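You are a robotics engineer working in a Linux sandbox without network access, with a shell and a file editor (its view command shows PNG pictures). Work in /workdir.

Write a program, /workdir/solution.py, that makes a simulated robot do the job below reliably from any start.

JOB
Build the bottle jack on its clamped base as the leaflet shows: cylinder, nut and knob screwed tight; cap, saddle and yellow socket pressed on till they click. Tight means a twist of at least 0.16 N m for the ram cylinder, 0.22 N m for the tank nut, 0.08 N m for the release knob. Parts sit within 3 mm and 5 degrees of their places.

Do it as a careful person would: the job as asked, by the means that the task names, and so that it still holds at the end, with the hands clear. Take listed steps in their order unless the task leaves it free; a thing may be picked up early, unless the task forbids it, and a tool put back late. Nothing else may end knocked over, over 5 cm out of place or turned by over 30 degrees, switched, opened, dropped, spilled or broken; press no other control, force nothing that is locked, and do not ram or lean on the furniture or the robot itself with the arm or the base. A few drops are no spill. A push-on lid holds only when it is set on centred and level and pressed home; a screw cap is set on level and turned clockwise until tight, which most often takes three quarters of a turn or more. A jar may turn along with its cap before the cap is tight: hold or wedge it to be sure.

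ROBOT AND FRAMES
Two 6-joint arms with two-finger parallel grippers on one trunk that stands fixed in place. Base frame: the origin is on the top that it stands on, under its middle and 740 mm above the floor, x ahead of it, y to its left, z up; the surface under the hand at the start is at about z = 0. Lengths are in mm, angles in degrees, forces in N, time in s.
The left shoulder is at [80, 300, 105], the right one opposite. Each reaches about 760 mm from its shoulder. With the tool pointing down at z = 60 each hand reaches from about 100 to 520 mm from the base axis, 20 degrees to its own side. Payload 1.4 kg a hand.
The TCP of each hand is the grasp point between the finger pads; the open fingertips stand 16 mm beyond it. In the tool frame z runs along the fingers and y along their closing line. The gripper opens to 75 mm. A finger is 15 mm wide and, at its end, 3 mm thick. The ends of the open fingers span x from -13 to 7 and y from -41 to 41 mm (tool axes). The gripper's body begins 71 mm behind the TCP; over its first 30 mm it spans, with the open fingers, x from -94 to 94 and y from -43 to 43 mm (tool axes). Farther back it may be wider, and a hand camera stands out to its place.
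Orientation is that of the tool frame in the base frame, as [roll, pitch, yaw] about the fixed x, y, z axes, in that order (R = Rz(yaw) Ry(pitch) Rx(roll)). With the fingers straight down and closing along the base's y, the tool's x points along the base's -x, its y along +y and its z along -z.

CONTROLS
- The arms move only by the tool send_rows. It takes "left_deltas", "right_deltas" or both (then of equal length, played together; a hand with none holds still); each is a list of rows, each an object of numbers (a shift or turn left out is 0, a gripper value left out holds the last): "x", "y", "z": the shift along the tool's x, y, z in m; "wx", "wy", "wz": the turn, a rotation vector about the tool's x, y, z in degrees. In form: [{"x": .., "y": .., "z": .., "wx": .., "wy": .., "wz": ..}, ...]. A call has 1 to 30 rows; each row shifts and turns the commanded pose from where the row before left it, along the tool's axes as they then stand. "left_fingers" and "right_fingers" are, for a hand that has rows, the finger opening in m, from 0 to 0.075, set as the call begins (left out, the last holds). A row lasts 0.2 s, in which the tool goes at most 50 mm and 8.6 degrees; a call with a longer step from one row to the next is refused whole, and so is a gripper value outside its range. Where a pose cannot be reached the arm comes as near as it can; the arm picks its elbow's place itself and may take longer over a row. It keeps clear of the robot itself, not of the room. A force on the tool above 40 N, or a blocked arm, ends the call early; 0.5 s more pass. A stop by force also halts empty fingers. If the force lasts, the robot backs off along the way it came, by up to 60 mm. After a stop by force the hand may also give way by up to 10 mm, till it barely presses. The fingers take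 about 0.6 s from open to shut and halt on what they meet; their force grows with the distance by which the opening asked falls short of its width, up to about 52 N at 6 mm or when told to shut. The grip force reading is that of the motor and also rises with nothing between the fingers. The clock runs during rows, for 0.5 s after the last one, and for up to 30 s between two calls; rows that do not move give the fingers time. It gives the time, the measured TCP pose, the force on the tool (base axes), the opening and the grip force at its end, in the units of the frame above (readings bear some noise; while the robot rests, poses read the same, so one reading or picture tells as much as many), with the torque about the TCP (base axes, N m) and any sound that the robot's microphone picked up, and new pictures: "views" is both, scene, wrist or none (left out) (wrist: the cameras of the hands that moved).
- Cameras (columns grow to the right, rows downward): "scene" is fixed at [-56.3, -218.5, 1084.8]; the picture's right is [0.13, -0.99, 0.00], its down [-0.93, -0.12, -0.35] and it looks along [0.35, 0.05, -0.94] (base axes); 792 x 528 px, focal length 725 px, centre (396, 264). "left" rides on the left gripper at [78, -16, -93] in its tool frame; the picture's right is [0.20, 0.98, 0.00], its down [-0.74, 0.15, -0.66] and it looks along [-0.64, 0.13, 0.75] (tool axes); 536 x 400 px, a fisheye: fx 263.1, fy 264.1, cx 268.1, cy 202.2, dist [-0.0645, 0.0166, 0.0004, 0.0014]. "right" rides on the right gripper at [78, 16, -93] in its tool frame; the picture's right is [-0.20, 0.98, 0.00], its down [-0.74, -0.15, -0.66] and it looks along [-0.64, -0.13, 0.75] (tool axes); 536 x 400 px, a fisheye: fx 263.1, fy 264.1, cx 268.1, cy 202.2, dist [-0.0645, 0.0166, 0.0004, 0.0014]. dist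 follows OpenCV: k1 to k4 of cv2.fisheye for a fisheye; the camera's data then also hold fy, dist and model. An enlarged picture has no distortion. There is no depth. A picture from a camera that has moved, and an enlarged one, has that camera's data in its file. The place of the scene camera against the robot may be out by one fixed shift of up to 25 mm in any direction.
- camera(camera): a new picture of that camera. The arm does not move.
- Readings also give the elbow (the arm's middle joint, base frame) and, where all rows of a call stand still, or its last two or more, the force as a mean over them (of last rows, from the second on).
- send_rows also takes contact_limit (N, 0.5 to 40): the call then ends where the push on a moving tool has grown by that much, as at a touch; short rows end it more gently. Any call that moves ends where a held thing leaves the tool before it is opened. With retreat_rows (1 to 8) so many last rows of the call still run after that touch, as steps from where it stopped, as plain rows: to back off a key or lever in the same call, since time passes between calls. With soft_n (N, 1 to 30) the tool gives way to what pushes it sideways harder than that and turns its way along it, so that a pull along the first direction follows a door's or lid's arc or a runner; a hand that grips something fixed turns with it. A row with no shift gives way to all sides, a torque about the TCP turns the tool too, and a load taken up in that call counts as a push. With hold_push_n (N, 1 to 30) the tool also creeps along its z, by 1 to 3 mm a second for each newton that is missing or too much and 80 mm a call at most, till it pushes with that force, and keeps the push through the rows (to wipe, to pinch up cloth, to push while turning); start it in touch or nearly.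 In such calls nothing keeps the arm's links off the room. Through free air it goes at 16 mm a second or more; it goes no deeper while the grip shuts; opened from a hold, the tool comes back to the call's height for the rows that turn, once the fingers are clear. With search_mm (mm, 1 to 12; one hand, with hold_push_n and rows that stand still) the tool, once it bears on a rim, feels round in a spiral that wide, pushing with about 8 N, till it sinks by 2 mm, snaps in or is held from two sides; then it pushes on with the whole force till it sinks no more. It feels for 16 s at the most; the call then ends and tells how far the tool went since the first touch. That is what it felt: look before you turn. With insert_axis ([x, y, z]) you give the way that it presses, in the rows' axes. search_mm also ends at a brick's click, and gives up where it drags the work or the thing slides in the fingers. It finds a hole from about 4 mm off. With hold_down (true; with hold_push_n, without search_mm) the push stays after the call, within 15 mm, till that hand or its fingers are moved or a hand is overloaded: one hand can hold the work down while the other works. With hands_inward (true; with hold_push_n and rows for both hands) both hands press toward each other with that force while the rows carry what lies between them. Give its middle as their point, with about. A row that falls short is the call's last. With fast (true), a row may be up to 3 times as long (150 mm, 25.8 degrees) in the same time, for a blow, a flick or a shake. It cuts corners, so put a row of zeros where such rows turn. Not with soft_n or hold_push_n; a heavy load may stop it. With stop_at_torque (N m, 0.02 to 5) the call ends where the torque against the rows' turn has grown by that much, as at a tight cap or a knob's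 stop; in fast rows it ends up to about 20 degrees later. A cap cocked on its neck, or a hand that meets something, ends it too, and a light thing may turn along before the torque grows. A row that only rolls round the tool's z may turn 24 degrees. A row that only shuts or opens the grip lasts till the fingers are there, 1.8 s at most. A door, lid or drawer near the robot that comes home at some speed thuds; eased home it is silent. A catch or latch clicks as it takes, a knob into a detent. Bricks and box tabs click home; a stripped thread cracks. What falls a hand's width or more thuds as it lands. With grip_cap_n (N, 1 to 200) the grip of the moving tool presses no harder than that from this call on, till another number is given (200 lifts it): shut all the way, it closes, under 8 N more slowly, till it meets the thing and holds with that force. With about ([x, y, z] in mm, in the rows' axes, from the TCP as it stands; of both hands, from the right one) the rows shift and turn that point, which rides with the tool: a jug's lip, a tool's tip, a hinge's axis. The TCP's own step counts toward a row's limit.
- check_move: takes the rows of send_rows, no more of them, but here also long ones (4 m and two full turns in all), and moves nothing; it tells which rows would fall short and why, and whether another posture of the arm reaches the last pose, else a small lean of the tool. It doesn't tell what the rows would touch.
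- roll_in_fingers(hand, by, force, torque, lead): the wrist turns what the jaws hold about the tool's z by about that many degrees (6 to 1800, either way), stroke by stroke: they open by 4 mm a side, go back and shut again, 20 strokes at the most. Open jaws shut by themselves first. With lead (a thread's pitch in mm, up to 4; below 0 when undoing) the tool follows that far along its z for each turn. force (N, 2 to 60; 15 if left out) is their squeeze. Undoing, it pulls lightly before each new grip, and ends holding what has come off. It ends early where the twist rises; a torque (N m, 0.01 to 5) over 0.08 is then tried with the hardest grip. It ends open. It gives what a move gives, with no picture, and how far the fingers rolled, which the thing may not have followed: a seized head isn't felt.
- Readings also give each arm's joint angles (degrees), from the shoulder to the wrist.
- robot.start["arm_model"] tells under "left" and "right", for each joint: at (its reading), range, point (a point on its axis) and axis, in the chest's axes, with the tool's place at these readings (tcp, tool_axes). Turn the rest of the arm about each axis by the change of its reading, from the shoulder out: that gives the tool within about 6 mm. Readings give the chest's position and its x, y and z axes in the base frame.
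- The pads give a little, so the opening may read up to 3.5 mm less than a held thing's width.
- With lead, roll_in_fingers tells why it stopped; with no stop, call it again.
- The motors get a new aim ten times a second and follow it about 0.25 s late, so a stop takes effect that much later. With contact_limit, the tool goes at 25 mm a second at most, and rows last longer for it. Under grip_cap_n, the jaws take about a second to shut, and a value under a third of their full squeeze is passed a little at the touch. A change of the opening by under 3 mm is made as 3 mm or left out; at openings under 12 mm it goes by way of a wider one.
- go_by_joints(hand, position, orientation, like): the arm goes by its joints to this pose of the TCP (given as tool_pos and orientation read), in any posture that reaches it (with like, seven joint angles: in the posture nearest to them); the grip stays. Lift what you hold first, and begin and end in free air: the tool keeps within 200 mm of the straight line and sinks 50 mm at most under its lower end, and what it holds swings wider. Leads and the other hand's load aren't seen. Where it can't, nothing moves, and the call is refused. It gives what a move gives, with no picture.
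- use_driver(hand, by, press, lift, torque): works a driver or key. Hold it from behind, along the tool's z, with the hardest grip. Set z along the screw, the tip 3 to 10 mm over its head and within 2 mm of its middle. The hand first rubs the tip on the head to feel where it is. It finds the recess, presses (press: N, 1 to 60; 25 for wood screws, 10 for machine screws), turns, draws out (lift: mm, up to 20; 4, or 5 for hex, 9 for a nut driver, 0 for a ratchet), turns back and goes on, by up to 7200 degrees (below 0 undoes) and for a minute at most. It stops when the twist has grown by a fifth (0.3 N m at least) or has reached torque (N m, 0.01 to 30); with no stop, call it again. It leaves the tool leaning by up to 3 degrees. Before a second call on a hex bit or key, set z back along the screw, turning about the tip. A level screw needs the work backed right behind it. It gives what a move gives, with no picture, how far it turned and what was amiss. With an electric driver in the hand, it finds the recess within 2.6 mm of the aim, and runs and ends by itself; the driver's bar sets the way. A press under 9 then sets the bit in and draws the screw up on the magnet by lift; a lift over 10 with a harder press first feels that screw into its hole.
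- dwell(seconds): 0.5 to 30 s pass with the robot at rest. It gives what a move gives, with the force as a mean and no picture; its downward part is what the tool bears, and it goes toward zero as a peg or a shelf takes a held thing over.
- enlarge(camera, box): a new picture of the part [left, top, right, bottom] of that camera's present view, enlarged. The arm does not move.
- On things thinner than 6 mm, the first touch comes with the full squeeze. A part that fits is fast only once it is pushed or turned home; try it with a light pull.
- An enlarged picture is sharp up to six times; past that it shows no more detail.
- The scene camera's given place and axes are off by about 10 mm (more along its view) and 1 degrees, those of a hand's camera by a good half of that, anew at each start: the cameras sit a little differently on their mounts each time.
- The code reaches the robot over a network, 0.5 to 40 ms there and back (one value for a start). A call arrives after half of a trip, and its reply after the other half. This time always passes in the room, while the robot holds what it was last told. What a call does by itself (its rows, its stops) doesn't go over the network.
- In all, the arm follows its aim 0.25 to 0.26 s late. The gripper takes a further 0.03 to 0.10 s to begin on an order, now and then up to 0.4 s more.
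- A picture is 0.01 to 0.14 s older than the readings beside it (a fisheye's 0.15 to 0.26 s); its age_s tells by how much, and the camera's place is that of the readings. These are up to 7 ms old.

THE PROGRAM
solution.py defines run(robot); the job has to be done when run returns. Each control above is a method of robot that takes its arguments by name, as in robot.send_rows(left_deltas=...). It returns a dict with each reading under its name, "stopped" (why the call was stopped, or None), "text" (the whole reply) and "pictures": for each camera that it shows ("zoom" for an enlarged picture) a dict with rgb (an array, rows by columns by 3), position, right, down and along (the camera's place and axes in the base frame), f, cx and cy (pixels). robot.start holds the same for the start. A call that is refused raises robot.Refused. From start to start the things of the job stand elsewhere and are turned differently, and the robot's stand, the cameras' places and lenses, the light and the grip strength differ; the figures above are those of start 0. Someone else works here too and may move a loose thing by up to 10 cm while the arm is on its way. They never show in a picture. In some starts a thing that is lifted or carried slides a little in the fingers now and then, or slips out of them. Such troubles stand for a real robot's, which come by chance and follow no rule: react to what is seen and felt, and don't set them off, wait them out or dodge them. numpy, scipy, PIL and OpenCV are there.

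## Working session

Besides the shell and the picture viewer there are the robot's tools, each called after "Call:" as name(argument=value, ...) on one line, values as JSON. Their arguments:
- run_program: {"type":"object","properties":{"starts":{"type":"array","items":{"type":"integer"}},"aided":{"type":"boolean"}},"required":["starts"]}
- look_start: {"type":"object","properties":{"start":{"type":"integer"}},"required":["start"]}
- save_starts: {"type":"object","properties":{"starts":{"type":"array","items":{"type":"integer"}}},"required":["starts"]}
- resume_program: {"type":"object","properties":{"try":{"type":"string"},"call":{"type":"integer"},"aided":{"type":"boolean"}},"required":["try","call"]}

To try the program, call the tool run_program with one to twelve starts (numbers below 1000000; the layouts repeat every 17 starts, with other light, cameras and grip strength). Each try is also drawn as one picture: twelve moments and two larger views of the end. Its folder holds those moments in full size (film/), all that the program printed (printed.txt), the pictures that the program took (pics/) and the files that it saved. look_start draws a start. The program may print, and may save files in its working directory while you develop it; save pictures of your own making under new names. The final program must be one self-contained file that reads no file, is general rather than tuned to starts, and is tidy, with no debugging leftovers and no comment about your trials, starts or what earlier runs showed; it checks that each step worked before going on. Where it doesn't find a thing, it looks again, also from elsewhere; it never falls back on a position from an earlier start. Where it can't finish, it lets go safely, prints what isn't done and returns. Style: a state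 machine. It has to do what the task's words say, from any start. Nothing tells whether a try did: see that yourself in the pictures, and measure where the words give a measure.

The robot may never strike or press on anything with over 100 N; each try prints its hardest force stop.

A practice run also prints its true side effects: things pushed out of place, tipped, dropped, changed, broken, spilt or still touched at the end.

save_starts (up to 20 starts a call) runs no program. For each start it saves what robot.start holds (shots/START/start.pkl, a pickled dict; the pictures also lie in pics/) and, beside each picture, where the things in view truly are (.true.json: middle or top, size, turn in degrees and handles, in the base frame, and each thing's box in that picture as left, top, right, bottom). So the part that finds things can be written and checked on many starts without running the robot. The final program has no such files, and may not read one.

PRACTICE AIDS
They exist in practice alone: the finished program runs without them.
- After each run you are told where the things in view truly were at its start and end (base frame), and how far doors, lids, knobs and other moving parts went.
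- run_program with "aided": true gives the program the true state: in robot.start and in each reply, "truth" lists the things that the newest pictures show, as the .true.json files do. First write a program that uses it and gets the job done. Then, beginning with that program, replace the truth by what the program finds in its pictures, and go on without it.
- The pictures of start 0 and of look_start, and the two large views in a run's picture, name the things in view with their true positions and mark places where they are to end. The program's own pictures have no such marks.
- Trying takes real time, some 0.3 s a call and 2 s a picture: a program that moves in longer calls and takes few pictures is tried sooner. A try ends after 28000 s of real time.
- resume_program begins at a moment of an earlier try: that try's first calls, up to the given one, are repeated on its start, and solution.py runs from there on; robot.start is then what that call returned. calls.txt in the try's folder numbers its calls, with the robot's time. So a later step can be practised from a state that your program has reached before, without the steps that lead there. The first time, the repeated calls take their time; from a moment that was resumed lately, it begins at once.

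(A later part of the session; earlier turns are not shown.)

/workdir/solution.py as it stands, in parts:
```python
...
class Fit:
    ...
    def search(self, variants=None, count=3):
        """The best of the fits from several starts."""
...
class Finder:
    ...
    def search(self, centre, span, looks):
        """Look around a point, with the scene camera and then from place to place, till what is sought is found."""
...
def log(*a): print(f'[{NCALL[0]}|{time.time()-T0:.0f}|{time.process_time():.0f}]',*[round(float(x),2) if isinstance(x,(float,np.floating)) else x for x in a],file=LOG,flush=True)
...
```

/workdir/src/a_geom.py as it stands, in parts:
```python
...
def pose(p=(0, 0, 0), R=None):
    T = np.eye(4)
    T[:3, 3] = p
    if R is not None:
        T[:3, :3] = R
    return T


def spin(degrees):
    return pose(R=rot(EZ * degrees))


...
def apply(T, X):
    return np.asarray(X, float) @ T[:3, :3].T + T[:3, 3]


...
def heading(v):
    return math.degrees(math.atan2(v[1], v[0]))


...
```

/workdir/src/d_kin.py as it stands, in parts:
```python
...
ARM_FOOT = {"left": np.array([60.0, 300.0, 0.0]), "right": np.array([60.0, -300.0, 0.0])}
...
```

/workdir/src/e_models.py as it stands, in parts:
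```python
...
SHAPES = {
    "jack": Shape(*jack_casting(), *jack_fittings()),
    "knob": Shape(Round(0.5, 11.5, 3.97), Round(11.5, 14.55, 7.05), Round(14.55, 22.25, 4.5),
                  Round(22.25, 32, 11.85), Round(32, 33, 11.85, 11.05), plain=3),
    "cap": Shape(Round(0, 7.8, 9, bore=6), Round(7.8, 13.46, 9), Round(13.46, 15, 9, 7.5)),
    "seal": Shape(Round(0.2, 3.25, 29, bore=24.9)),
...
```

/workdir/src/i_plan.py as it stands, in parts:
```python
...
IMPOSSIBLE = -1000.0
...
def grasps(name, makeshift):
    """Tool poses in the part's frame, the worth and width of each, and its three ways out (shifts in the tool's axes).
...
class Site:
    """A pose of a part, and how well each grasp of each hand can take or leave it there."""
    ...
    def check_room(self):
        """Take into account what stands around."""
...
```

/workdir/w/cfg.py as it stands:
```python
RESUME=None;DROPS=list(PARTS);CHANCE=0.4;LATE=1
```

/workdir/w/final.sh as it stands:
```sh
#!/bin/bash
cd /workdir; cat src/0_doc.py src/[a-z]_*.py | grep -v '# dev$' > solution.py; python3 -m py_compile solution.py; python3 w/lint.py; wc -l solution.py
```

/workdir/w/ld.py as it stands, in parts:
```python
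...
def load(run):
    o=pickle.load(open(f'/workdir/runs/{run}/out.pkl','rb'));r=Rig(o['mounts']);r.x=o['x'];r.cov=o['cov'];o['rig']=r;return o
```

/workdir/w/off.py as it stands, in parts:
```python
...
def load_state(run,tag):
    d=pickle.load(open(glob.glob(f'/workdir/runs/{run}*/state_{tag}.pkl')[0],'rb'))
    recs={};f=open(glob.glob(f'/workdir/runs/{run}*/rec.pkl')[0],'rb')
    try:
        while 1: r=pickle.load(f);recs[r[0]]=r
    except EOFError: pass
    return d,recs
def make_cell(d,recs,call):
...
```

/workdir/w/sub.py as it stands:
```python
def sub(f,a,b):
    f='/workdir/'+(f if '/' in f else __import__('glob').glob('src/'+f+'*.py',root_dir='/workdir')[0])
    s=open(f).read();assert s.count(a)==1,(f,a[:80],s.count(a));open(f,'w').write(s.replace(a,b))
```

```bash
cd /workdir; for s in 1044 1046 1049 1051; do echo == $s; grep -E "TRUE|GAVEUP| DROP" runs/050_start$s/log.txt | grep -B3 GAVEUP | cut -c1-170; ls runs/050_start$s/*.pkl | xargs -n1 basename | tr '\n' ' '; echo; done; cat w/off.py
```

```text
== 1044
[848|1538|153] TRUE saddle 848 [701.0, 120.0, 15.0] 90 believed [690. 114.  15.] 90
[855|1555|157] TRUE saddle 855 [701.0, 120.0, 15.0] 90 believed [691. 118.  15.] 90
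[862|1570|161] TRUE saddle 862 [701.0, 120.0, 15.0] 90 believed [689. 114.  15.] 90
[864|1575|162] GAVEUP saddle
rec.pkl state_None.pkl state_cap.pkl state_cylinder.pkl state_knob.pkl state_nut.pkl state_plunger.pkl state_ram.pkl state_saddle.pkl state_saddle827.pkl state_saddle834.pkl state_saddle841.pkl state_saddle848.pkl state_saddle855.pkl state_saddle862.pkl state_seal.pkl state_socket.pkl state_tank.pkl 
== 1046
[1099|1869|168] TRUE saddle 1099 [394.0, 165.0, 34.0] 137 believed [400. 165.  32.] 137
[1105|1884|173] TRUE saddle 1105 [394.0, 165.0, 34.0] 137 believed [398. 162.  32.] 138
[1111|1896|177] TRUE saddle 1111 [394.0, 165.0, 34.0] 137 believed [397. 163.  35.] 137
[1113|1902|179] GAVEUP saddle
rec.pkl state_None.pkl state_cap.pkl state_cap320.pkl state_cylinder.pkl state_knob.pkl state_knob123.pkl state_nut.pkl state_nut804.pkl state_plunger.pkl state_plunger1161.pkl state_ram.pkl state_saddle.pkl state_saddle1059.pkl state_saddle1065.pkl state_saddle1071.pkl state_saddle1079.pkl state_saddle1087.pkl state_saddle1093.pkl state_saddle1099.pkl state_saddle1105.pkl state_saddle1111.pkl state_seal.pkl state_seal425.pkl state_seal509.pkl state_socket.pkl state_tank.pkl 
== 1049
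[1164|1864|147] TRUE plunger 1164 [227.0, 122.0, 36.0] 0 believed [213. 122.  36.] 0
[1185|1896|150] DROP plunger [ 290.51 -145.66   87.36]
[2090|4694|1264] TRUE plunger 2090 [311.0, -115.0, 24.0] 90 believed [ 294. -118.   28.] 90
[2092|4702|1265] GAVEUP plunger
--
[2155|4889|1352] TRUE socket 2155 [332.0, -118.0, 39.0] 138 believed [ 322. -114.   40.] 138
[2182|4986|1400] TRUE socket 2182 [332.0, -118.0, 39.0] 138 believed [ 322. -114.   40.] 138
[2209|5064|1430] TRUE socket 2209 [332.0, -118.0, 39.0] 138 believed [ 322. -115.   40.] 138
[2231|5130|1457] GAVEUP socket
rec.pkl state_None.pkl state_cap.pkl state_cylinder.pkl state_cylinder607.pkl state_knob.pkl state_knob125.pkl state_knob167.pkl state_knob96.pkl state_nut.pkl state_plunger.pkl state_plunger1164.pkl state_plunger2090.pkl state_ram.pkl state_saddle.pkl state_seal.pkl state_seal515.pkl state_socket.pkl state_socket2155.pkl state_socket2182.pkl state_socket2209.pkl state_tank.pkl 
== 1051
[425|907|156] TRUE cap 425 [730.0, 90.0, 9.0] 90 believed [733.  62.   9.] 90
[431|920|159] TRUE cap 431 [730.0, 90.0, 9.0] 90 believed [732.  65.   9.] 90
[438|936|163] TRUE cap 438 [730.0, 90.0, 9.0] 90 believed [733.  62.   9.] 90
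[440|941|163] GAVEUP cap
rec.pkl state_None.pkl state_cap.pkl state_cap386.pkl state_cap392.pkl state_cap399.pkl state_cap405.pkl state_cap412.pkl state_cap418.pkl state_cap425.pkl state_cap431.pkl state_cap438.pkl state_cylinder.pkl state_cylinder540.pkl state_cylinder579.pkl state_cylinder617.pkl state_knob.pkl state_nut.pkl state_nut1280.pkl state_plunger.pkl state_plunger2072.pkl state_ram.pkl state_ram788.pkl state_saddle.pkl state_seal.pkl state_socket.pkl state_tank.pkl state_tank912.pkl 
from lib import *
import json
def load_state(run,tag):
    d=pickle.load(open(glob.glob(f'/workdir/runs/{run}*/state_{tag}.pkl')[0],'rb'))
    recs={};f=open(glob.glob(f'/workdir/runs/{run}*/rec.pkl')[0],'rb')
    try:
        while 1: r=pickle.load(f);recs[r[0]]=r
    except EOFError: pass
    return d,recs
def make_cell(d,recs,call):
    reply={'pictures':d['lenses'],'text':''}
    last={}
    for h in HANDS:
        r=[v for k,v in recs.items() if k<=call and v[1]==h][-1];last[h]=r
        reply[h+'_tool_pos']=r[3][:3,3];reply[h+'_orientation']=Rotation.from_matrix(r[3][:3,:3]).as_euler('xyz',degrees=True);reply[h+'_gripper_width']=75
    class R: start=reply
    c=Cell(R);r=c.rig;r.mounts,r.x,r.mean,r.cov=d['mounts'],d['x'],d['mean'],d['cov'];c.things,c.built=dict(d['things']),d['built']
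    for e,st,f in d['s']:
        s=None
        if st: s=Stance(st['hand'],st['q']);s.__dict__.update(st)
        r.sightings.append(dict(expect=getattr(r,e),stance=s,fit=f,x=None))
    for h,a in c.arms.items():
        a.aim,a.load,a.held=last[h][2],last[h][6],last[h][7]
    return c
def pics_by_call(run):
    d=glob.glob(f'/workdir/runs/{run}*')[0]
    calls=[int(l.split()[0]) for l in open(d+'/calls.txt') if 'enlarge' in l]
    return dict(zip(calls,sorted(glob.glob(d+'/pics/*_zoom.png'),key=lambda f:int(os.path.basename(f).split('_')[0]))))
def load_pic(f,c=None,hand=None,sharpest=math.inf):
    j=json.load(open(f[:-3]+'json'));j['rgb']=cv2.imread(f)[:,:,::-1];p=Picture(j,sharpest,c.casts[hand] if c else np.zeros(3,np.float32))
    if c:
        p.camera,p.stance=hand,c.stance(hand)
        p.robot=np.vstack([MAST]+[link_spheres(h,a.q)[0,:12] if h==hand else a.body() for h,a in c.arms.items()])
    return p
def why_tight(c,a,T):
    names=list(c.obstacles());T=np.array(T);print('margin',a.margin(T),'unknown',c.unknown_height())
    g0=a.clearance(T,a.spheres(),names);print('self',g0)
    for n in names:
        g=a.clearance(T,a.spheres(),[m for m in names if m!=n])
        if ((g<g0-.01)&(g<30)).any(): print(n,g)
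```

```bash
cd /workdir/w; cat > far.py <<'E'
from off import *
import time
for run,tag,n in (('050_start1044','saddle862','saddle'),('050_start1051','cap438','cap'),('050_start1046','saddle1111','saddle'),('050_start1049','plunger2090','plunger'),('050_start1049','socket2209','socket')):
    d,recs=load_state(run,tag);c=make_cell(d,recs,int(re.sub(r'\D','',tag)));T=c.things[n];c.caution=0.1
    mid=apply(T,SHAPES[n].middle);out=[]
    for turn in range(-90,90,15):
        U=pose(mid)@spin(turn)@pose(-mid)@T
        s=Site(c,n,grasps(n,True),U,15);a=(s.total>IMPOSSIBLE).sum();s.check_room();out.append(f'{turn}:{a}/{(s.total>IMPOSSIBLE).sum()}')
    print(run,n,mid.round(),round(heading(T[:3,2])),*out)
print(ARM_FOOT)
E
timeout 550 python3 far.py
```

```text
050_start1044 saddle [689. 114.  15.] 89 -90:21/0 -75:33/0 -60:46/0 -45:110/0 -30:132/0 -15:149/0 0:133/0 15:111/0 30:46/0 45:33/0 60:21/0 75:12/0
050_start1051 cap [733.  62.   9.] 89 -90:0/0 -75:0/0 -60:0/0 -45:0/0 -30:0/0 -15:0/0 0:0/0 15:0/0 30:0/0 45:0/0 60:0/0 75:0/0
050_start1046 saddle [397. 163.  35.] 49 -90:1226/0 -75:1284/0 -60:1404/0 -45:1642/0 -30:1732/0 -15:1757/0 0:1762/0 15:1733/0 30:1531/0 45:1325/3 60:1091/0 75:771/0
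050_start1049 plunger [ 294. -118.   28.] 41 -90:1105/16 -75:1086/2 -60:1035/0 -45:1083/0 -30:1197/0 -15:1312/0 0:1297/0 15:1190/0 30:983/0 45:975/0 60:1079/0 75:1141/0
050_start1049 socket [ 322. -115.   40.] 125 -90:469/0 -75:380/0 -60:255/0 -45:273/0 -30:289/0 -15:283/0 0:266/0 15:229/0 30:214/0 45:164/0 60:131/0 75:141/0
{'left': array([ 60., 300.,   0.]), 'right': array([  60., -300.,    0.])}
```

```bash
cd /workdir/w; python3 - <<'E'
from sub import sub
sub('g_arm','''        The other arm counts as it stands, or as it will stand once it is parked.
''','''        The other arm counts as it stands, or as it will stand once it is parked. A fingertip's gap to the table counts fourfold.
''')
E
cd ..; echo "RESUME=None" > w/cfg.py; w/final.sh; cp solution.py w/final_v4.py; diff w/final_v3.py solution.py; grep -n -i -E "log\(|snapshot|pickle|truth|# dev|open\(" solution.py; head -30 solution.py
```

```text
attrs never read set()
longest 137 ['open']
2824 solution.py
1072c1072
<         The other arm counts as it stands, or as it will stand once it is parked.
---
>         The other arm counts as it stands, or as it will stand once it is parked. A fingertip's gap to the table counts fourfold.
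2510c2510
<         tips = -apply(inv(arm.grip), 16 * EZ)[2] * (name == "seal")
---
>         tips = (1.5 - apply(inv(arm.grip), 16 * EZ)[2]) * (name == "seal")
301:    logs = np.log(smooth[smooth.mean(1) >= 0.35 * np.percentile(smooth.mean(1), 75)] + 6)
306:    return np.float32(np.insert(np.median(tints[table], 0), 1, 0) + min(np.median(logs[table]) - math.log(86), 0))
336:        (r, g, b), light = np.log(smooth).transpose(2, 0, 1), smooth.mean(2) - 6
1363:        offs = middles[1:][np.abs(np.log(patches[1:, 4] / area)) < 0.45] - picture.project(middle)
"""Builds the bottle jack on its clamped base, in the leaflet's order.

The robot finds the base, calibrates its arms and cameras against it, and finds
the parts by fitting their shapes to enlarged pictures. Each part is then taken,
carried to its seat, screwed tight or pressed till it clicks, and checked by eye.
`Job`, at the end of this file, is the state machine that leads through the steps.
"""
import collections
import contextlib
import dataclasses
import functools
import itertools
import math
import re

import cv2
import numpy as np
from scipy.spatial import ConvexHull
from scipy.spatial.distance import cdist
from scipy.spatial.transform import Rotation

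EX, EY, EZ = np.eye(3)
HANDS = ("left", "right")


# ---------------------------------------------------------------------------
# Poses (4 x 4 matrices, mm) and twists (shift in mm, then turn in degrees)
# ---------------------------------------------------------------------------

def unit(v):
```

Call:
run_program(starts=[289,290,291,292,293,294,295,296,297,298,299,300])

```text
start 289: the program ran to its end; ended at 1654 s after 1029 calls; force stops 0; side effects: none; picture: runs/051_start289/film.png
truly, at the start (base frame, mm): tank seal middle [282.0, -246.0, 14.0], turned -81.0 degrees; jack ram middle [345.0, 170.0, 77.0], turned -59.0 degrees; oil tank middle [410.0, 345.0, 50.0], turned -23.0 degrees; pump plunger middle [295.0, 140.0, 36.0], turned -59.0 degrees; overload valve cap middle [285.0, -39.0, 8.0], turned 4.0 degrees; release knob middle [260.0, -119.0, 17.0], turned 131.0 degrees; ram cylinder middle [442.0, -23.0, 56.0], turned 68.0 degrees; tank nut middle [113.0, 35.0, 12.0], turned -74.0 degrees; jack saddle middle [210.0, -67.0, 8.0], turned 104.0 degrees; handle socket middle [484.0, 89.0, 16.0], turned -169.0 degrees; valve stand middle [430.0, -200.0, 11.0], turned -90.0 degrees; tube rack middle [351.0, 174.0, 13.0], turned -59.0 degrees; seal rest middle [282.0, -246.0, 6.0], turned -81.0 degrees; leaflet middle [599.0, -386.0, 133.0], turned -84.0 degrees
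truly, at the end (base frame, mm): jack ram middle [374.0, 36.0, 89.0], turned -75.0 degrees; oil tank middle [375.0, 36.0, 72.0], turned -82.0 degrees; pump plunger middle [372.0, -56.0, 54.0], turned -90.0 degrees; overload valve cap middle [408.0, -14.0, 32.0], turned -9.0 degrees; ram cylinder middle [374.0, 36.0, 74.0], turned 86.0 degrees; tank nut middle [374.0, 36.0, 133.0], turned -95.0 degrees; jack saddle middle [374.0, 36.0, 160.0], turned 91.0 degrees; handle socket middle [379.0, -56.0, 90.0], turned -90.0 degrees; seal rest middle [282.0, -246.0, 6.0], turned -81.0 degrees
carry: stopped in row 5 (left hand): the held thing left the tool; the commanded pose is now the measured one
take: the socket is not where it was
The jack is built.

start 290: the program ran to its end; ended at 1505 s after 959 calls; force stops 0; side effects: none; picture: runs/051_start290/film.png
truly, at the start (base frame, mm): tank seal middle [230.0, 37.0, 14.0], turned -122.0 degrees; jack ram middle [705.0, 211.0, 77.0], turned -139.0 degrees; oil tank middle [490.0, 21.0, 50.0], turned 25.0 degrees; pump plunger middle [667.0, 255.0, 36.0], turned -139.0 degrees; overload valve cap middle [220.0, -17.0, 8.0], turned -124.0 degrees; release knob middle [342.0, 276.0, 17.0], turned -96.0 degrees; ram cylinder middle [477.0, 397.0, 56.0], turned 12.0 degrees; tank nut middle [456.0, 270.0, 12.0], turned -17.0 degrees; jack saddle middle [129.0, 61.0, 8.0], turned -152.0 degrees; handle socket middle [370.0, 372.0, 16.0], turned -13.0 degrees; leaflet middle [457.0, -236.0, 133.0], turned -136.0 degrees; valve stand middle [375.0, -21.0, 11.0], turned -135.0 degrees; seal rest middle [230.0, 37.0, 6.0], turned -122.0 degrees; tube rack middle [709.0, 206.0, 13.0], turned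 -139.0 degrees
truly, at the end (base frame, mm): tank seal middle [502.0, 185.0, 20.0], turned 46.0 degrees; jack ram middle [502.0, 185.0, 89.0], turned -135.0 degrees; oil tank middle [503.0, 185.0, 72.0], turned 42.0 degrees; pump plunger middle [436.0, 122.0, 54.0], turned -165.0 degrees; overload valve cap middle [491.0, 126.0, 32.0], turned 74.0 degrees; release knob middle [438.0, 178.0, 39.0], turned -109.0 degrees; ram cylinder middle [502.0, 185.0, 74.0], turned 29.0 degrees; tank nut middle [502.0, 185.0, 133.0], turned -35.0 degrees; jack saddle middle [502.0, 185.0, 160.0], turned -60.0 degrees; handle socket middle [441.0, 116.0, 90.0], turned -135.0 degrees
The jack is built.

start 291: the program ran to its end; ended at 1739 s after 999 calls; force stops 0; side effects: none; picture: runs/051_start291/film.png
truly, at the start (base frame, mm): tank seal middle [327.0, -514.0, 14.0], turned -126.0 degrees; jack ram middle [404.0, -8.0, 77.0], turned -83.0 degrees; oil tank middle [140.0, -20.0, 50.0], turned -29.0 degrees; pump plunger middle [347.0, -15.0, 36.0], turned -83.0 degrees; overload valve cap middle [273.0, -151.0, 8.0], turned -21.0 degrees; release knob middle [233.0, -250.0, 17.0], turned 106.0 degrees; ram cylinder middle [409.0, 101.0, 56.0], turned 14.0 degrees; tank nut middle [331.0, 147.0, 12.0], turned 109.0 degrees; jack saddle middle [120.0, -479.0, 8.0], turned 13.0 degrees; handle socket middle [304.0, -382.0, 16.0], turned 128.0 degrees; valve stand middle [430.0, -400.0, 11.0], turned -90.0 degrees; leaflet middle [591.0, -453.0, 133.0], turned -93.0 degrees; seal rest middle [327.0, -514.0, 6.0], turned -126.0 degrees; tube rack middle [411.0, -7.0, 13.0], turned -83.0 degrees
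truly, at the end (base frame, mm): tank seal middle [374.0, -163.0, 20.0], turned 0.0 degrees; jack ram middle [374.0, -164.0, 89.0], turned -86.0 degrees; oil tank middle [374.0, -163.0, 72.0], turned -73.0 degrees; pump plunger middle [372.0, -256.0, 54.0], turned -120.0 degrees; overload valve cap middle [408.0, -214.0, 32.0], turned -4.0 degrees; release knob middle [334.0, -214.0, 39.0], turned 166.0 degrees; ram cylinder middle [374.0, -164.0, 74.0], turned 15.0 degrees; tank nut middle [374.0, -164.0, 133.0], turned 129.0 degrees; jack saddle middle [374.0, -164.0, 160.0], turned 164.0 degrees; handle socket middle [379.0, -256.0, 90.0], turned -90.0 degrees; seal rest middle [327.0, -514.0, 6.0], turned -126.0 degrees; valve stand middle [430.0, -400.0, 11.0], turned -90.0 degrees
The jack is built.

start 292: the program ran to its end; ended at 1459 s after 916 calls; force stops 0; side effects: none; picture: runs/051_start292/film.png
truly, at the start (base frame, mm): tank seal middle [209.0, -428.0, 14.0], turned -124.0 degrees; jack ram middle [387.0, 88.0, 77.0], turned -91.0 degrees; oil tank middle [301.0, 1.0, 50.0], turned 170.0 degrees; pump plunger middle [329.0, 89.0, 36.0], turned -91.0 degrees; overload valve cap middle [257.0, -355.0, 8.0], turned 101.0 degrees; release knob middle [354.0, -286.0, 17.0], turned 87.0 degrees; ram cylinder middle [277.0, -180.0, 56.0], turned -13.0 degrees; tank nut middle [625.0, 129.0, 12.0], turned 20.0 degrees; jack saddle middle [492.0, -68.0, 8.0], turned -70.0 degrees; handle socket middle [220.0, -274.0, 16.0], turned -16.0 degrees; valve stand middle [430.0, -300.0, 11.0], turned -90.0 degrees; tube rack middle [394.0, 87.0, 13.0], turned -91.0 degrees; leaflet middle [614.0, -405.0, 133.0], turned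 -85.0 degrees; seal rest middle [209.0, -428.0, 6.0], turned -124.0 degrees
truly, at the end (base frame, mm): tank seal middle [374.0, -64.0, 20.0], turned 30.0 degrees; jack ram middle [374.0, -64.0, 89.0], turned -105.0 degrees; oil tank middle [375.0, -64.0, 72.0], turned 172.0 degrees; pump plunger middle [372.0, -156.0, 54.0], turned -120.0 degrees; overload valve cap middle [408.0, -114.0, 32.0], turned 148.0 degrees; release knob middle [334.0, -114.0, 39.0], turned 134.0 degrees; tank nut middle [374.0, -64.0, 133.0], turned 55.0 degrees; jack saddle middle [374.0, -64.0, 160.0], turned -114.0 degrees; handle socket middle [378.0, -156.0, 90.0], turned -90.0 degrees; seal rest middle [209.0, -428.0, 6.0], turned -124.0 degrees
The jack is built.

start 293: the program ran to its end; ended at 1430 s after 884 calls; force stops 0; side effects: none; picture: runs/051_start293/film.png
truly, at the start (base frame, mm): tank seal middle [169.0, -168.0, 14.0], turned -93.0 degrees; jack ram middle [399.0, 313.0, 77.0], turned -91.0 degrees; oil tank middle [161.0, 176.0, 50.0], turned -74.0 degrees; pump plunger middle [341.0, 314.0, 36.0], turned -91.0 degrees; overload valve cap middle [476.0, 182.0, 8.0], turned 10.0 degrees; release knob middle [519.0, -110.0, 17.0], turned 119.0 degrees; ram cylinder middle [169.0, 437.0, 56.0], turned 34.0 degrees; tank nut middle [244.0, 327.0, 12.0], turned 95.0 degrees; jack saddle middle [264.0, -317.0, 8.0], turned 95.0 degrees; handle socket middle [305.0, -93.0, 16.0], turned 53.0 degrees; tube rack middle [406.0, 313.0, 13.0], turned -91.0 degrees; valve stand middle [430.0, -100.0, 11.0], turned -90.0 degrees; leaflet middle [659.0, -187.0, 133.0], turned -88.0 degrees; seal rest middle [169.0, -168.0, 6.0],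 turned -93.0 degrees
truly, at the end (base frame, mm): tank seal middle [375.0, 136.0, 20.0], turned -45.0 degrees; jack ram middle [374.0, 136.0, 89.0], turned -120.0 degrees; oil tank middle [375.0, 136.0, 72.0], turned -105.0 degrees; pump plunger middle [372.0, 44.0, 54.0], turned -136.0 degrees; overload valve cap middle [408.0, 86.0, 32.0], turned 54.0 degrees; release knob middle [334.0, 86.0, 39.0], turned -166.0 degrees; ram cylinder middle [374.0, 136.0, 74.0], turned 33.0 degrees; tank nut middle [374.0, 136.0, 133.0], turned 26.0 degrees; jack saddle middle [374.0, 136.0, 160.0], turned 167.0 degrees; handle socket middle [380.0, 44.0, 90.0], turned -90.0 degrees; tube rack middle [406.0, 313.0, 13.0], turned -91.0 degrees; seal rest middle [169.0, -168.0, 6.0], turned -93.0 degrees
The jack is built.

start 294: the program ran to its end; ended at 1531 s after 936 calls; force stops 0; side effects: none; picture: runs/051_start294/film.png
truly, at the start (base frame, mm): tank seal middle [364.0, -352.0, 14.0], turned -59.0 degrees; jack ram middle [353.0, 250.0, 77.0], turned -119.0 degrees; oil tank middle [297.0, 393.0, 50.0], turned -1.0 degrees; pump plunger middle [303.0, 278.0, 36.0], turned -119.0 degrees; overload valve cap middle [443.0, -42.0, 8.0], turned -165.0 degrees; release knob middle [520.0, -167.0, 17.0], turned -141.0 degrees; ram cylinder middle [332.0, -125.0, 56.0], turned 90.0 degrees; tank nut middle [248.0, 67.0, 12.0], turned 152.0 degrees; jack saddle middle [266.0, -14.0, 8.0], turned 71.0 degrees; handle socket middle [157.0, -188.0, 16.0], turned 109.0 degrees; tube rack middle [359.0, 246.0, 13.0], turned -119.0 degrees; seal rest middle [364.0, -352.0, 6.0], turned -59.0 degrees; valve stand middle [430.0, -200.0,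 11.0], turned -90.0 degrees; leaflet middle [661.0, -202.0, 133.0], turned -92.0 degrees
truly, at the end (base frame, mm): tank seal middle [374.0, 36.0, 20.0], turned 105.0 degrees; jack ram middle [374.0, 36.0, 89.0], turned -151.0 degrees; oil tank middle [374.0, 36.0, 72.0], turned -75.0 degrees; pump plunger middle [372.0, -56.0, 54.0], turned -165.0 degrees; overload valve cap middle [408.0, -14.0, 32.0], turned -89.0 degrees; release knob middle [334.0, -14.0, 39.0], turned -156.0 degrees; tank nut middle [374.0, 36.0, 133.0], turned 176.0 degrees; jack saddle middle [374.0, 36.0, 160.0], turned 86.0 degrees; handle socket middle [379.0, -56.0, 90.0], turned -89.0 degrees; seal rest middle [364.0, -352.0, 6.0], turned -59.0 degrees; tube rack middle [359.0, 246.0, 13.0], turned -119.0 degrees
The jack is built.

start 295: the program ran to its end; ended at 1658 s after 1035 calls; force stops 0; side effects: none; picture: runs/051_start295/film.png
truly, at the start (base frame, mm): tank seal middle [278.0, -222.0, 14.0], turned -68.0 degrees; jack ram middle [283.0, 209.0, 77.0], turned -90.0 degrees; oil tank middle [481.0, 207.0, 50.0], turned 62.0 degrees; pump plunger middle [225.0, 209.0, 36.0], turned -90.0 degrees; overload valve cap middle [326.0, -237.0, 11.0], turned 71.0 degrees; release knob middle [272.0, -57.0, 17.0], turned 75.0 degrees; ram cylinder middle [310.0, 372.0, 56.0], turned 106.0 degrees; tank nut middle [535.0, 337.0, 12.0], turned 135.0 degrees; jack saddle middle [512.0, 99.0, 8.0], turned 45.0 degrees; handle socket middle [174.0, 4.0, 16.0], turned -172.0 degrees; tube rack middle [290.0, 209.0, 13.0], turned -90.0 degrees; seal rest middle [278.0, -222.0, 6.0], turned -68.0 degrees; valve stand middle [430.0, -150.0, 11.0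], turned -90.0 degrees; leaflet middle [599.0, -186.0, 133.0], turned -95.0 degrees
truly, at the end (base frame, mm): jack ram middle [374.0, 86.0, 89.0], turned -105.0 degrees; oil tank middle [375.0, 85.0, 72.0], turned 46.0 degrees; pump plunger middle [372.0, -6.0, 54.0], turned -120.0 degrees; overload valve cap middle [408.0, 36.0, 32.0], turned 160.0 degrees; ram cylinder middle [374.0, 86.0, 74.0], turned 75.0 degrees; tank nut middle [374.0, 86.0, 133.0], turned 131.0 degrees; jack saddle middle [374.0, 86.0, 160.0], turned 59.0 degrees; handle socket middle [379.0, -6.0, 90.0], turned -90.0 degrees; seal rest middle [278.0, -222.0, 6.0], turned -69.0 degrees; tube rack middle [290.0, 209.0, 13.0], turned -90.0 degrees
take: the knob is not where it was
carry: stopped in row 5 (left hand): the held thing left the tool; the commanded pose is now the measured one
The jack is built.

start 296: the program ran to its end; ended at 1435 s after 892 calls; force stops 0; side effects: none; picture: runs/051_start296/film.png
truly, at the start (base frame, mm): tank seal middle [248.0, -266.0, 14.0], turned -71.0 degrees; jack ram middle [398.0, 215.0, 77.0], turned -106.0 degrees; oil tank middle [264.0, 346.0, 50.0], turned -97.0 degrees; pump plunger middle [342.0, 231.0, 36.0], turned -106.0 degrees; overload valve cap middle [138.0, -107.0, 8.0], turned 178.0 degrees; release knob middle [140.0, -55.0, 17.0], turned 75.0 degrees; ram cylinder middle [445.0, 31.0, 56.0], turned -154.0 degrees; tank nut middle [210.0, 183.0, 12.0], turned -89.0 degrees; jack saddle middle [305.0, -145.0, 8.0], turned -178.0 degrees; handle socket middle [20.0, -138.0, 16.0], turned -17.0 degrees; tube rack middle [405.0, 213.0, 13.0], turned -106.0 degrees; leaflet middle [534.0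, -219.0, 133.0], turned -91.0 degrees; valve stand middle [380.0, -150.0, 11.0], turned -90.0 degrees; seal rest middle [248.0, -266.0, 6.0], turned -71.0 degrees
truly, at the end (base frame, mm): tank seal middle [324.0, 87.0, 20.0], turned -45.0 degrees; jack ram middle [324.0, 86.0, 89.0], turned -135.0 degrees; oil tank middle [324.0, 85.0, 72.0], turned -98.0 degrees; pump plunger middle [322.0, -6.0, 54.0], turned -135.0 degrees; overload valve cap middle [358.0, 36.0, 32.0], turned -137.0 degrees; ram cylinder middle [324.0, 86.0, 74.0], turned -139.0 degrees; tank nut middle [324.0, 86.0, 133.0], turned 10.0 degrees; jack saddle middle [324.0, 86.0, 160.0], turned -162.0 degrees; handle socket middle [329.0, -6.0, 90.0], turned -90.0 degrees; seal rest middle [248.0, -266.0, 6.0], turned -71.0 degrees
The jack is built.

start 297: the program ran to its end; ended at 1784 s after 1032 calls; force stops 0; side effects: none; picture: runs/051_start297/film.png
truly, at the start (base frame, mm): tank seal middle [243.0, -230.0, 14.0], turned -126.0 degrees; jack ram middle [406.0, 132.0, 77.0], turned -94.0 degrees; oil tank middle [333.0, 353.0, 50.0], turned -5.0 degrees; pump plunger middle [348.0, 135.0, 36.0], turned -94.0 degrees; overload valve cap middle [421.0, -114.0, 8.0], turned -178.0 degrees; release knob middle [245.0, 41.0, 9.0], turned -109.0 degrees; ram cylinder middle [440.0, 304.0, 56.0], turned 49.0 degrees; tank nut middle [153.0, 125.0, 12.0], turned 98.0 degrees; jack saddle middle [166.0, -38.0, 8.0], turned -58.0 degrees; handle socket middle [145.0, -100.0, 16.0], turned 67.0 degrees; valve stand middle [380.0, -200.0, 11.0], turned -90.0 degrees; leaflet middle [575.0, -297.0, 133.0], turned -94.0 degrees; tube rack middle [413.0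, 131.0, 13.0], turned -94.0 degrees; seal rest middle [243.0, -230.0, 6.0], turned -126.0 degrees
truly, at the end (base frame, mm): tank seal middle [324.0, 36.0, 20.0], turned -150.0 degrees; jack ram middle [324.0, 36.0, 89.0], turned -105.0 degrees; oil tank middle [325.0, 36.0, 72.0], turned -65.0 degrees; pump plunger middle [322.0, -56.0, 54.0], turned -105.0 degrees; overload valve cap middle [358.0, -14.0, 32.0], turned -163.0 degrees; ram cylinder middle [324.0, 36.0, 74.0], turned 18.0 degrees; tank nut middle [324.0, 36.0, 133.0], turned -170.0 degrees; jack saddle middle [324.0, 36.0, 160.0], turned -28.0 degrees; handle socket middle [329.0, -56.0, 90.0], turned -90.0 degrees; seal rest middle [243.0, -230.0, 6.0], turned -126.0 degrees
calibrate: a pose is out of reach
The jack is built.

start 298: the program ran to its end; ended at 1453 s after 918 calls; force stops 0; side effects: none; picture: runs/051_start298/film.png
truly, at the start (base frame, mm): tank seal middle [161.0, -93.0, 14.0], turned -105.0 degrees; jack ram middle [372.0, 432.0, 77.0], turned -105.0 degrees; oil tank middle [368.0, 593.0, 50.0], turned 179.0 degrees; pump plunger middle [316.0, 447.0, 36.0], turned -105.0 degrees; overload valve cap middle [324.0, -54.0, 8.0], turned 33.0 degrees; release knob middle [164.0, 88.0, 17.0], turned 28.0 degrees; ram cylinder middle [535.0, 213.0, 56.0], turned -154.0 degrees; tank nut middle [526.0, 304.0, 12.0], turned 122.0 degrees; jack saddle middle [337.0, 44.0, 8.0], turned 3.0 degrees; handle socket middle [325.0, -228.0, 16.0], turned -116.0 degrees; leaflet middle [592.0, -185.0, 133.0], turned -94.0 degrees; tube rack middle [379.0, 430.0, 13.0], turned -105.0 degrees; valve stand middle [430.0, 0.0, 11.0], turned -90.0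 degrees; seal rest middle [161.0, -93.0, 6.0], turned -105.0 degrees
truly, at the end (base frame, mm): tank seal middle [374.0, 236.0, 20.0], turned -30.0 degrees; jack ram middle [374.0, 236.0, 89.0], turned -135.0 degrees; oil tank middle [375.0, 236.0, 72.0], turned 117.0 degrees; pump plunger middle [372.0, 144.0, 54.0], turned -165.0 degrees; overload valve cap middle [408.0, 186.0, 32.0], turned 117.0 degrees; release knob middle [334.0, 186.0, 39.0], turned 73.0 degrees; ram cylinder middle [374.0, 236.0, 74.0], turned -125.0 degrees; tank nut middle [374.0, 236.0, 133.0], turned 159.0 degrees; jack saddle middle [374.0, 236.0, 160.0], turned 31.0 degrees; handle socket middle [381.0, 144.0, 90.0], turned -90.0 degrees; tube rack middle [379.0, 430.0, 13.0], turned -105.0 degrees
The jack is built.

start 299: the program ran to its end; ended at 1602 s after 954 calls; force stops 0; side effects: none; picture: runs/051_start299/film.png
truly, at the start (base frame, mm): tank seal middle [238.0, -100.0, 14.0], turned -102.0 degrees; jack ram middle [359.0, 374.0, 77.0], turned -79.0 degrees; oil tank middle [508.0, 558.0, 50.0], turned -13.0 degrees; pump plunger middle [302.0, 363.0, 36.0], turned -79.0 degrees; overload valve cap middle [495.0, -42.0, 8.0], turned -68.0 degrees; release knob middle [271.0, 171.0, 17.0], turned -144.0 degrees; ram cylinder middle [207.0, 524.0, 56.0], turned 140.0 degrees; tank nut middle [173.0, 301.0, 12.0], turned -80.0 degrees; jack saddle middle [150.0, -11.0, 8.0], turned -149.0 degrees; handle socket middle [90.0, 128.0, 16.0], turned 96.0 degrees; tube rack middle [366.0, 375.0, 13.0], turned -79.0 degrees; seal rest middle [238.0, -100.0, 6.0], turned -102.0 degrees; valve stand middle [430.0, 0.0, 11.0], turned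 -90.0 degrees; leaflet middle [640.0, -80.0, 133.0], turned -85.0 degrees
truly, at the end (base frame, mm): tank seal middle [375.0, 236.0, 20.0], turned -14.0 degrees; jack ram middle [374.0, 236.0, 89.0], turned -105.0 degrees; oil tank middle [374.0, 236.0, 72.0], turned -59.0 degrees; pump plunger middle [372.0, 144.0, 54.0], turned -120.0 degrees; overload valve cap middle [408.0, 186.0, 32.0], turned -52.0 degrees; release knob middle [334.0, 186.0, 39.0], turned -128.0 degrees; ram cylinder middle [374.0, 236.0, 74.0], turned 93.0 degrees; jack saddle middle [374.0, 236.0, 160.0], turned -72.0 degrees; handle socket middle [379.0, 144.0, 90.0], turned -90.0 degrees; tube rack middle [366.0, 375.0, 13.0], turned -79.0 degrees
The jack is built.

start 300: the program ran to its end; ended at 1623 s after 1000 calls; force stops 0; side effects: none; picture: runs/051_start300/film.png
truly, at the start (base frame, mm): tank seal middle [305.0, -400.0, 14.0], turned -97.0 degrees; jack ram middle [397.0, 150.0, 77.0], turned -96.0 degrees; oil tank middle [164.0, 151.0, 50.0], turned -14.0 degrees; pump plunger middle [339.0, 156.0, 36.0], turned -96.0 degrees; overload valve cap middle [272.0, -52.0, 8.0], turned 97.0 degrees; release knob middle [338.0, -286.0, 17.0], turned 34.0 degrees; ram cylinder middle [210.0, -63.0, 56.0], turned -19.0 degrees; tank nut middle [212.0, 64.0, 12.0], turned -157.0 degrees; jack saddle middle [331.0, -218.0, 8.0], turned 114.0 degrees; handle socket middle [485.0, 13.0, 16.0], turned -52.0 degrees; valve stand middle [430.0, -250.0, 11.0], turned -90.0 degrees; tube rack middle [404.0, 149.0, 13.0], turned -96.0 degrees; seal rest middle [305.0, -400.0, 6.0], turned -97.0 degrees; leaflet middle [608.0, -281.0, 133.0],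 turned -97.0 degrees
truly, at the end (base frame, mm): tank seal middle [374.0, -14.0, 20.0], turned 90.0 degrees; jack ram middle [374.0, -14.0, 89.0], turned -119.0 degrees; oil tank middle [374.0, -13.0, 72.0], turned -45.0 degrees; pump plunger middle [372.0, -106.0, 54.0], turned -120.0 degrees; overload valve cap middle [408.0, -64.0, 32.0], turned 143.0 degrees; release knob middle [334.0, -64.0, 39.0], turned 80.0 degrees; tank nut middle [374.0, -14.0, 133.0], turned -155.0 degrees; jack saddle middle [374.0, -14.0, 160.0], turned 130.0 degrees; handle socket middle [379.0, -105.0, 90.0], turned -90.0 degrees; seal rest middle [305.0, -400.0, 6.0], turned -97.0 degrees
The jack is built.
```

```bash
cd /workdir; python3 - <<'E'
from PIL import Image, ImageDraw
import glob,re,os
M=Image.new('RGB',(6*260,2*260))
for i,s in enumerate(range(289,301)):
    fs=sorted(glob.glob(f'runs/051_start{s}/pics/*.png'),key=lambda f:int(re.match(r'\d+',os.path.basename(f)).group()))
    im=Image.open(fs[-2]).convert('RGB');im.thumbnail((260,260));ImageDraw.Draw(im).text((4,4),str(s),fill='yellow');M.paste(im,(i%6*260,i//6*260))
M.save('w/end051.png')
E
f=$(find shots -name "*scene.true.json" | head -1); python3 -c "
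import json,sys
d=json.load(open('$f'));d=d if isinstance(d,list) else d.get('things',d)
print([t for t in d if 'socket' in str(t)] if isinstance(d,list) else {k:v for k,v in d.items() if 'socket' in k+str(v)})" | cut -c1-900; grep -n '"socket"' -A3 src/e_models.py | head -20
```

```text
[{'name': 'handle socket', 'centre': [220.0, -274.0, 16.0], 'size': [19.0, 64.0, 32.0], 'yaw': -16.0, 'tilt': 0, 'foot_top_z': [0.0, 32.0], 'box': [368, 322, 387, 347]}]
71:    "socket": Shape(Round(-32, 32, 9.55, bore=7.5, frame=pose((0, 0, 22.3), Z_TO_Y)), box(-9.1, -6.4, -14, 31.9, 0, 9.9),
72-                    box(6.4, 9.1, -14, 31.9, 0, 9.9), box(-9.1, 9.1, -14, 31.9, 9.9, 13.1)),
73-    "rack": Shape(box(-32, 32, -93, 93, 0, 26), mouth(7, 26, (0, -65)), mouth(13, 26, (0, -7)), mouth(16.8, 26, (0, 59))),
74-    "rest": Shape(box(-40, 40, -36, 36, 0, 4), box(-40, 40, -16, -8, 4, 12), box(-40, 40, 8, 16, 4, 12)),
--
81:           "plunger": "steel", "seal": "white", "tank": "red", "socket": "yellow", "nut": "black",
82-           "cylinder": "steel", "saddle": "black", "cap": "black", "knob": "tan"}
83-TILTS = {"knob": (68, 180), "cap": (90, 180), "cylinder": (90,), "ram": (90,), "tank": (90,), "nut": (115, 180),
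84:         "saddle": (90, 180), "plunger": (90,), "socket": (90, -90)}
85-# Tilts at which a part can be put down, and those at which it then comes to rest.
86-SETTLES = {"knob": {100: 68}, "cap": {20: 0, 105: 90}, "saddle": {25: 0, 102: 90}, "nut": {32: 0, 95: 115},
87:           "socket": {14: 0, -14: 0}}
88-BLIND_BORES = {"cap": 6.0, "saddle": 7.3}
89-EITHER_WAY = ("seal", "tank")
90-HOLDERS = {"ram": ("rack", (0, -7, 6)), "plunger": ("rack", (0, -65, 6)), "seal": ("rest", (0, 0, 12))}
--
103:    alike = {"jack": 360, "stand": 360, "socket": 360, "rack": 360, "rest": 180, "nut": 60}.get(name, 1)
104-    return [laid(name, tilt, turn) for tilt in (0, *TILTS.get(name, ()))
105-            for turn in range(0, 360 if tilt % 180 else alike, 12)]
106-
```

View /workdir/w/end051.png

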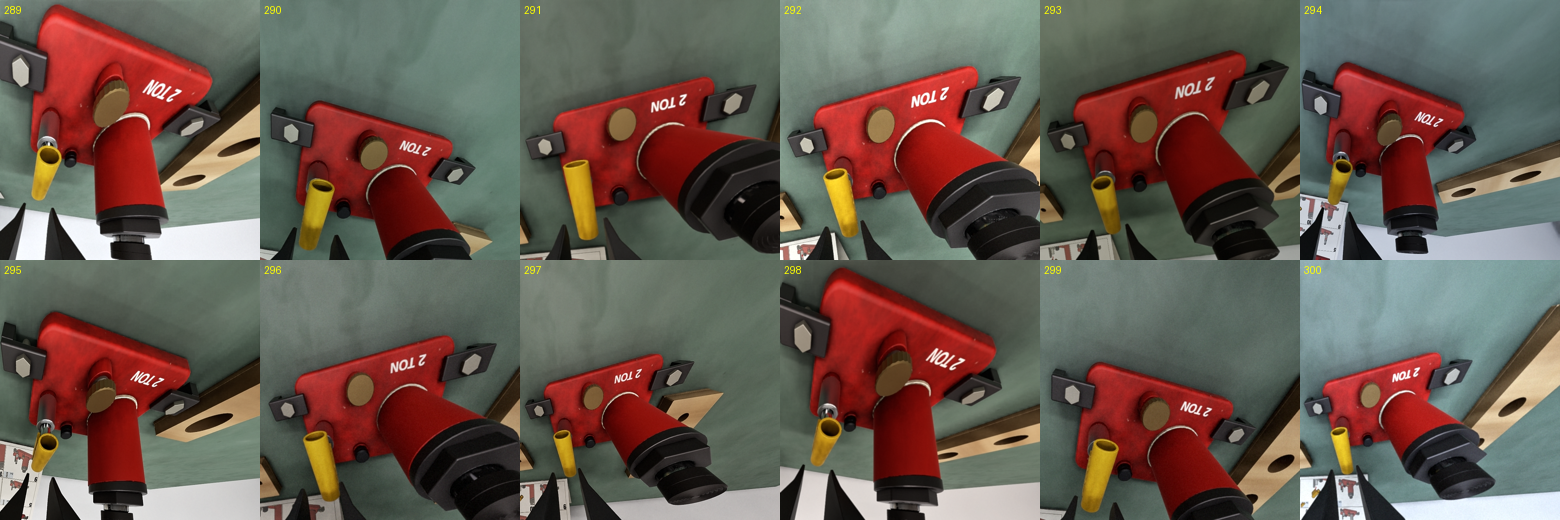

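```bash
cd /workdir; python3 - <<'E'
import glob,re,numpy as np
rows=[]
for f in sorted(glob.glob('runs/0[2-5]*_*/log.txt')):
    src=open(f.replace('log.txt','solution.py')).read();m=re.search(r'"socket": Part\(\(92, ([\d.]+)',src)
    if not m: continue
    Y=float(m.group(1));cur=None;ent=None;last=None
    for l in open(f):
        if 'STATE' in l: cur=l.split()[-1]
        if cur!='socket': continue
        num=lambda s:[float(x) for x in re.findall(r'-?\d+\.?\d*(?:e-?\d+)?',s)]
        if ' entered ' in l: ent=num(l.split('entered')[1])
        if ' stalled ' in l and ent: v=num(l.split('stalled')[1]);last=[f.split('/')[1],Y+ent[1],Y+v[1],v[0],v[2],None];rows.append(last);ent=None
        if 'CHECK socket' in l and last: last[5]=Y+num(l.split('socket')[1])[1]
print(len(rows));print('missed',[(r[0],round(r[1],1),round(r[2],1),r[3],r[4],r[5]) for r in rows if r[4]<3])
ok=[r for r in rows if r[4]>=3]
for k in (1,2,5): print(k,np.percentile([r[k] for r in ok if r[k] is not None],[0,2,10,50,90,98,100]).round(1))
print([(r[0][-4:],round(r[1],1),round(r[2],1),r[5] and round(r[5],1)) for r in ok if int(r[0].split('start')[1])%17==9])
print([(r[0][-4:],round(r[1],1),round(r[2],1),r[5] and round(r[5],1)) for r in ok if int(r[0].split('start')[1])%17==16])
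E
ls runs | head -12; ls w/*leaf* w/*.png 2>/dev/null | head -40; ls runs/001*/pics runs/002*/pics 2>/dev/null | grep png | head -40 | tr '\n' ' '
```

```text
139
missed [('029_start119', 4.7, 4.6, -0.95, 0.76, 5.98), ('030_start214', 5.0, 5.5, 0.77, -0.33, None), ('032_start148', 4.2, 3.5, 0.64, -0.7, None), ('033_start148', 4.1, 4.3, 0.24, -0.61, None), ('033_start148', 6.0, 5.5, 0.03, -0.61, 3.8), ('036_start179', 6.6, 8.6, 0.62, -0.74, 5.11), ('038_start196', 6.8, 8.4, 0.65, -0.23, 4.9), ('049_start283', 6.4, 7.5, -0.62, -0.02, 3.75)]
1 [4.5 4.7 5.  5.6 6.  6.4 6.8]
2 [4.4 4.8 5.1 5.8 6.3 6.8 7.4]
5 [3.4 3.8 4.4 5.4 6.7 7.1 8. ]
[('t111', 6.0, 6.9, 3.8), ('t128', 6.0, 6.0, 4.7), ('t145', 5.9, 7.1, 4.5), ('t162', 6.8, 6.8, 5.3), ('t196', 5.5, 5.9, 5.4), ('t281', 6.4, 7.5, 5.3), ('1046', 6.5, 6.4, 5.3)]
[('t101', 5.5, 5.9, 5.2), ('t118', 5.3, 5.4, 5.1), ('t135', 4.9, 4.8, 5.0), ('t152', 5.2, 5.4, 5.0), ('t169', 6.0, 6.0, 6.4), ('t186', 5.1, 5.6, 6.9), ('t220', 5.5, 5.6, 6.8), ('t271', 5.6, 5.7, 5.6), ('t288', 6.0, 6.0, 5.7)]
002_start1
003_start0
004_start0
005_start0
006_start16
006_start4
006_start6
006_start8
007_start0
007_start17
007_start4
008_start0
w/end047.png
w/end047b.png
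w/end051.png
w/leaf.png
w/leaf.png
w/m0.png
w/m1.png
w/m2.png
w/m3.png
w/m4.png
w/parts.png
w/t.png
w/t2.png
w/t235_sheet.png
000_left.png 000_right.png 000_scene.png 
```

```bash
cd /workdir; cmp solution.py w/final_v4.py && cmp solution.py runs/051_start289/solution.py && echo same; python3 - <<'E'
from PIL import Image, ImageDraw
import glob,re,os
rows=[]
for s in (289,295):
    d=f'runs/051_start{s}';L=[l.split() for l in open(d+'/calls.txt')];names=[l[3] for l in L]
    fs=sorted(glob.glob(d+'/pics/*_zoom.png'),key=lambda f:int(re.match(r'\d+',os.path.basename(f)).group()))
    for i,n in enumerate(names):
        if n=='dwell' and names[i-1]!='dwell' and names[i+1]!='dwell':
            k=names[:i].count('enlarge');print(s,L[i]);rows.append((s,fs[k-2:k+7]))
M=Image.new('RGB',(9*170,170*len(rows)))
for r,(s,fs) in enumerate(rows):
    for c,f in enumerate(fs):
        im=Image.open(f).convert('RGB');im.thumbnail((170,170));ImageDraw.Draw(im).text((3,3),f'{s} {os.path.basename(f)[:-9]}',fill='yellow');M.paste(im,(c*170,r*170))
M.save('w/m1.png')
E
```

```text
same
289 ['645', '1042.9', 's', 'dwell']
289 ['968', '1545.8', 's', 'dwell']
295 ['81', '165.8', 's', 'dwell']
295 ['967', '1561.9', 's', 'dwell']
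```

View /workdir/w/m1.png

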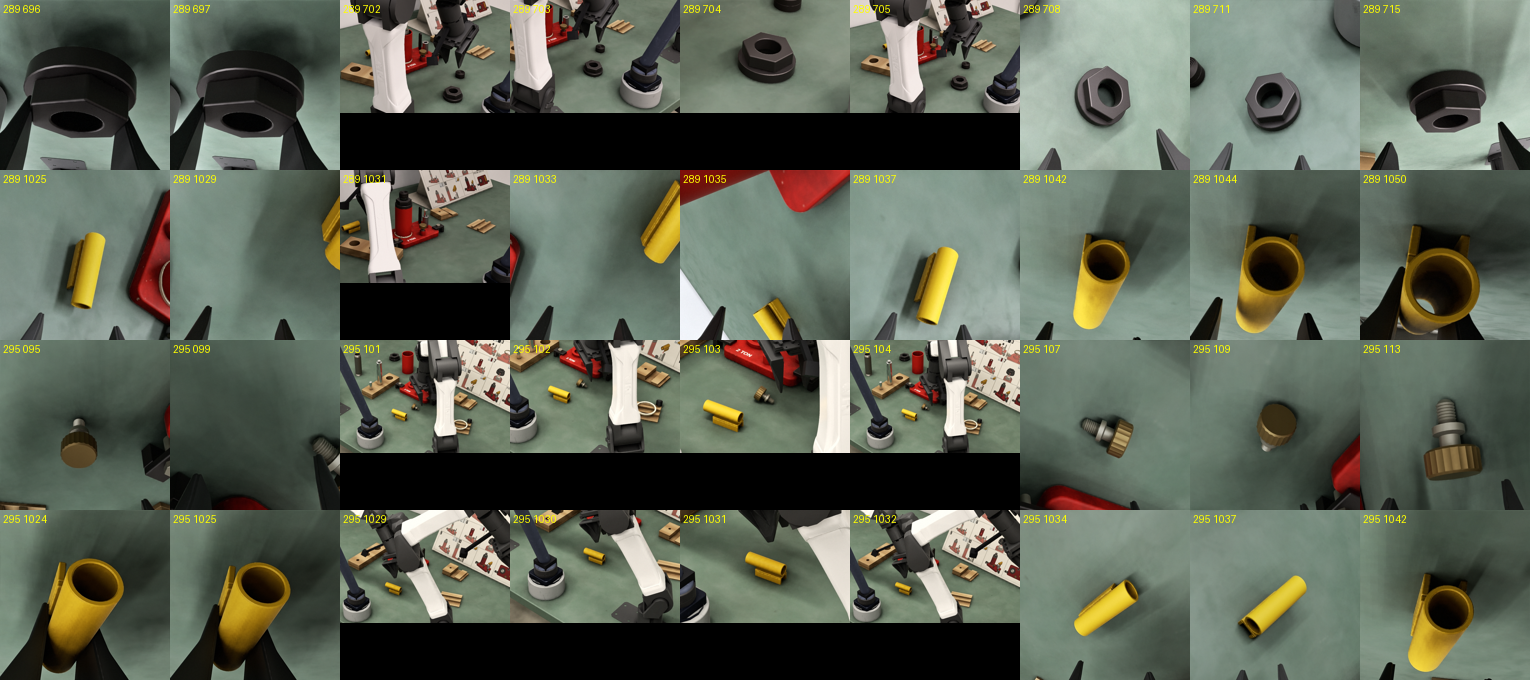

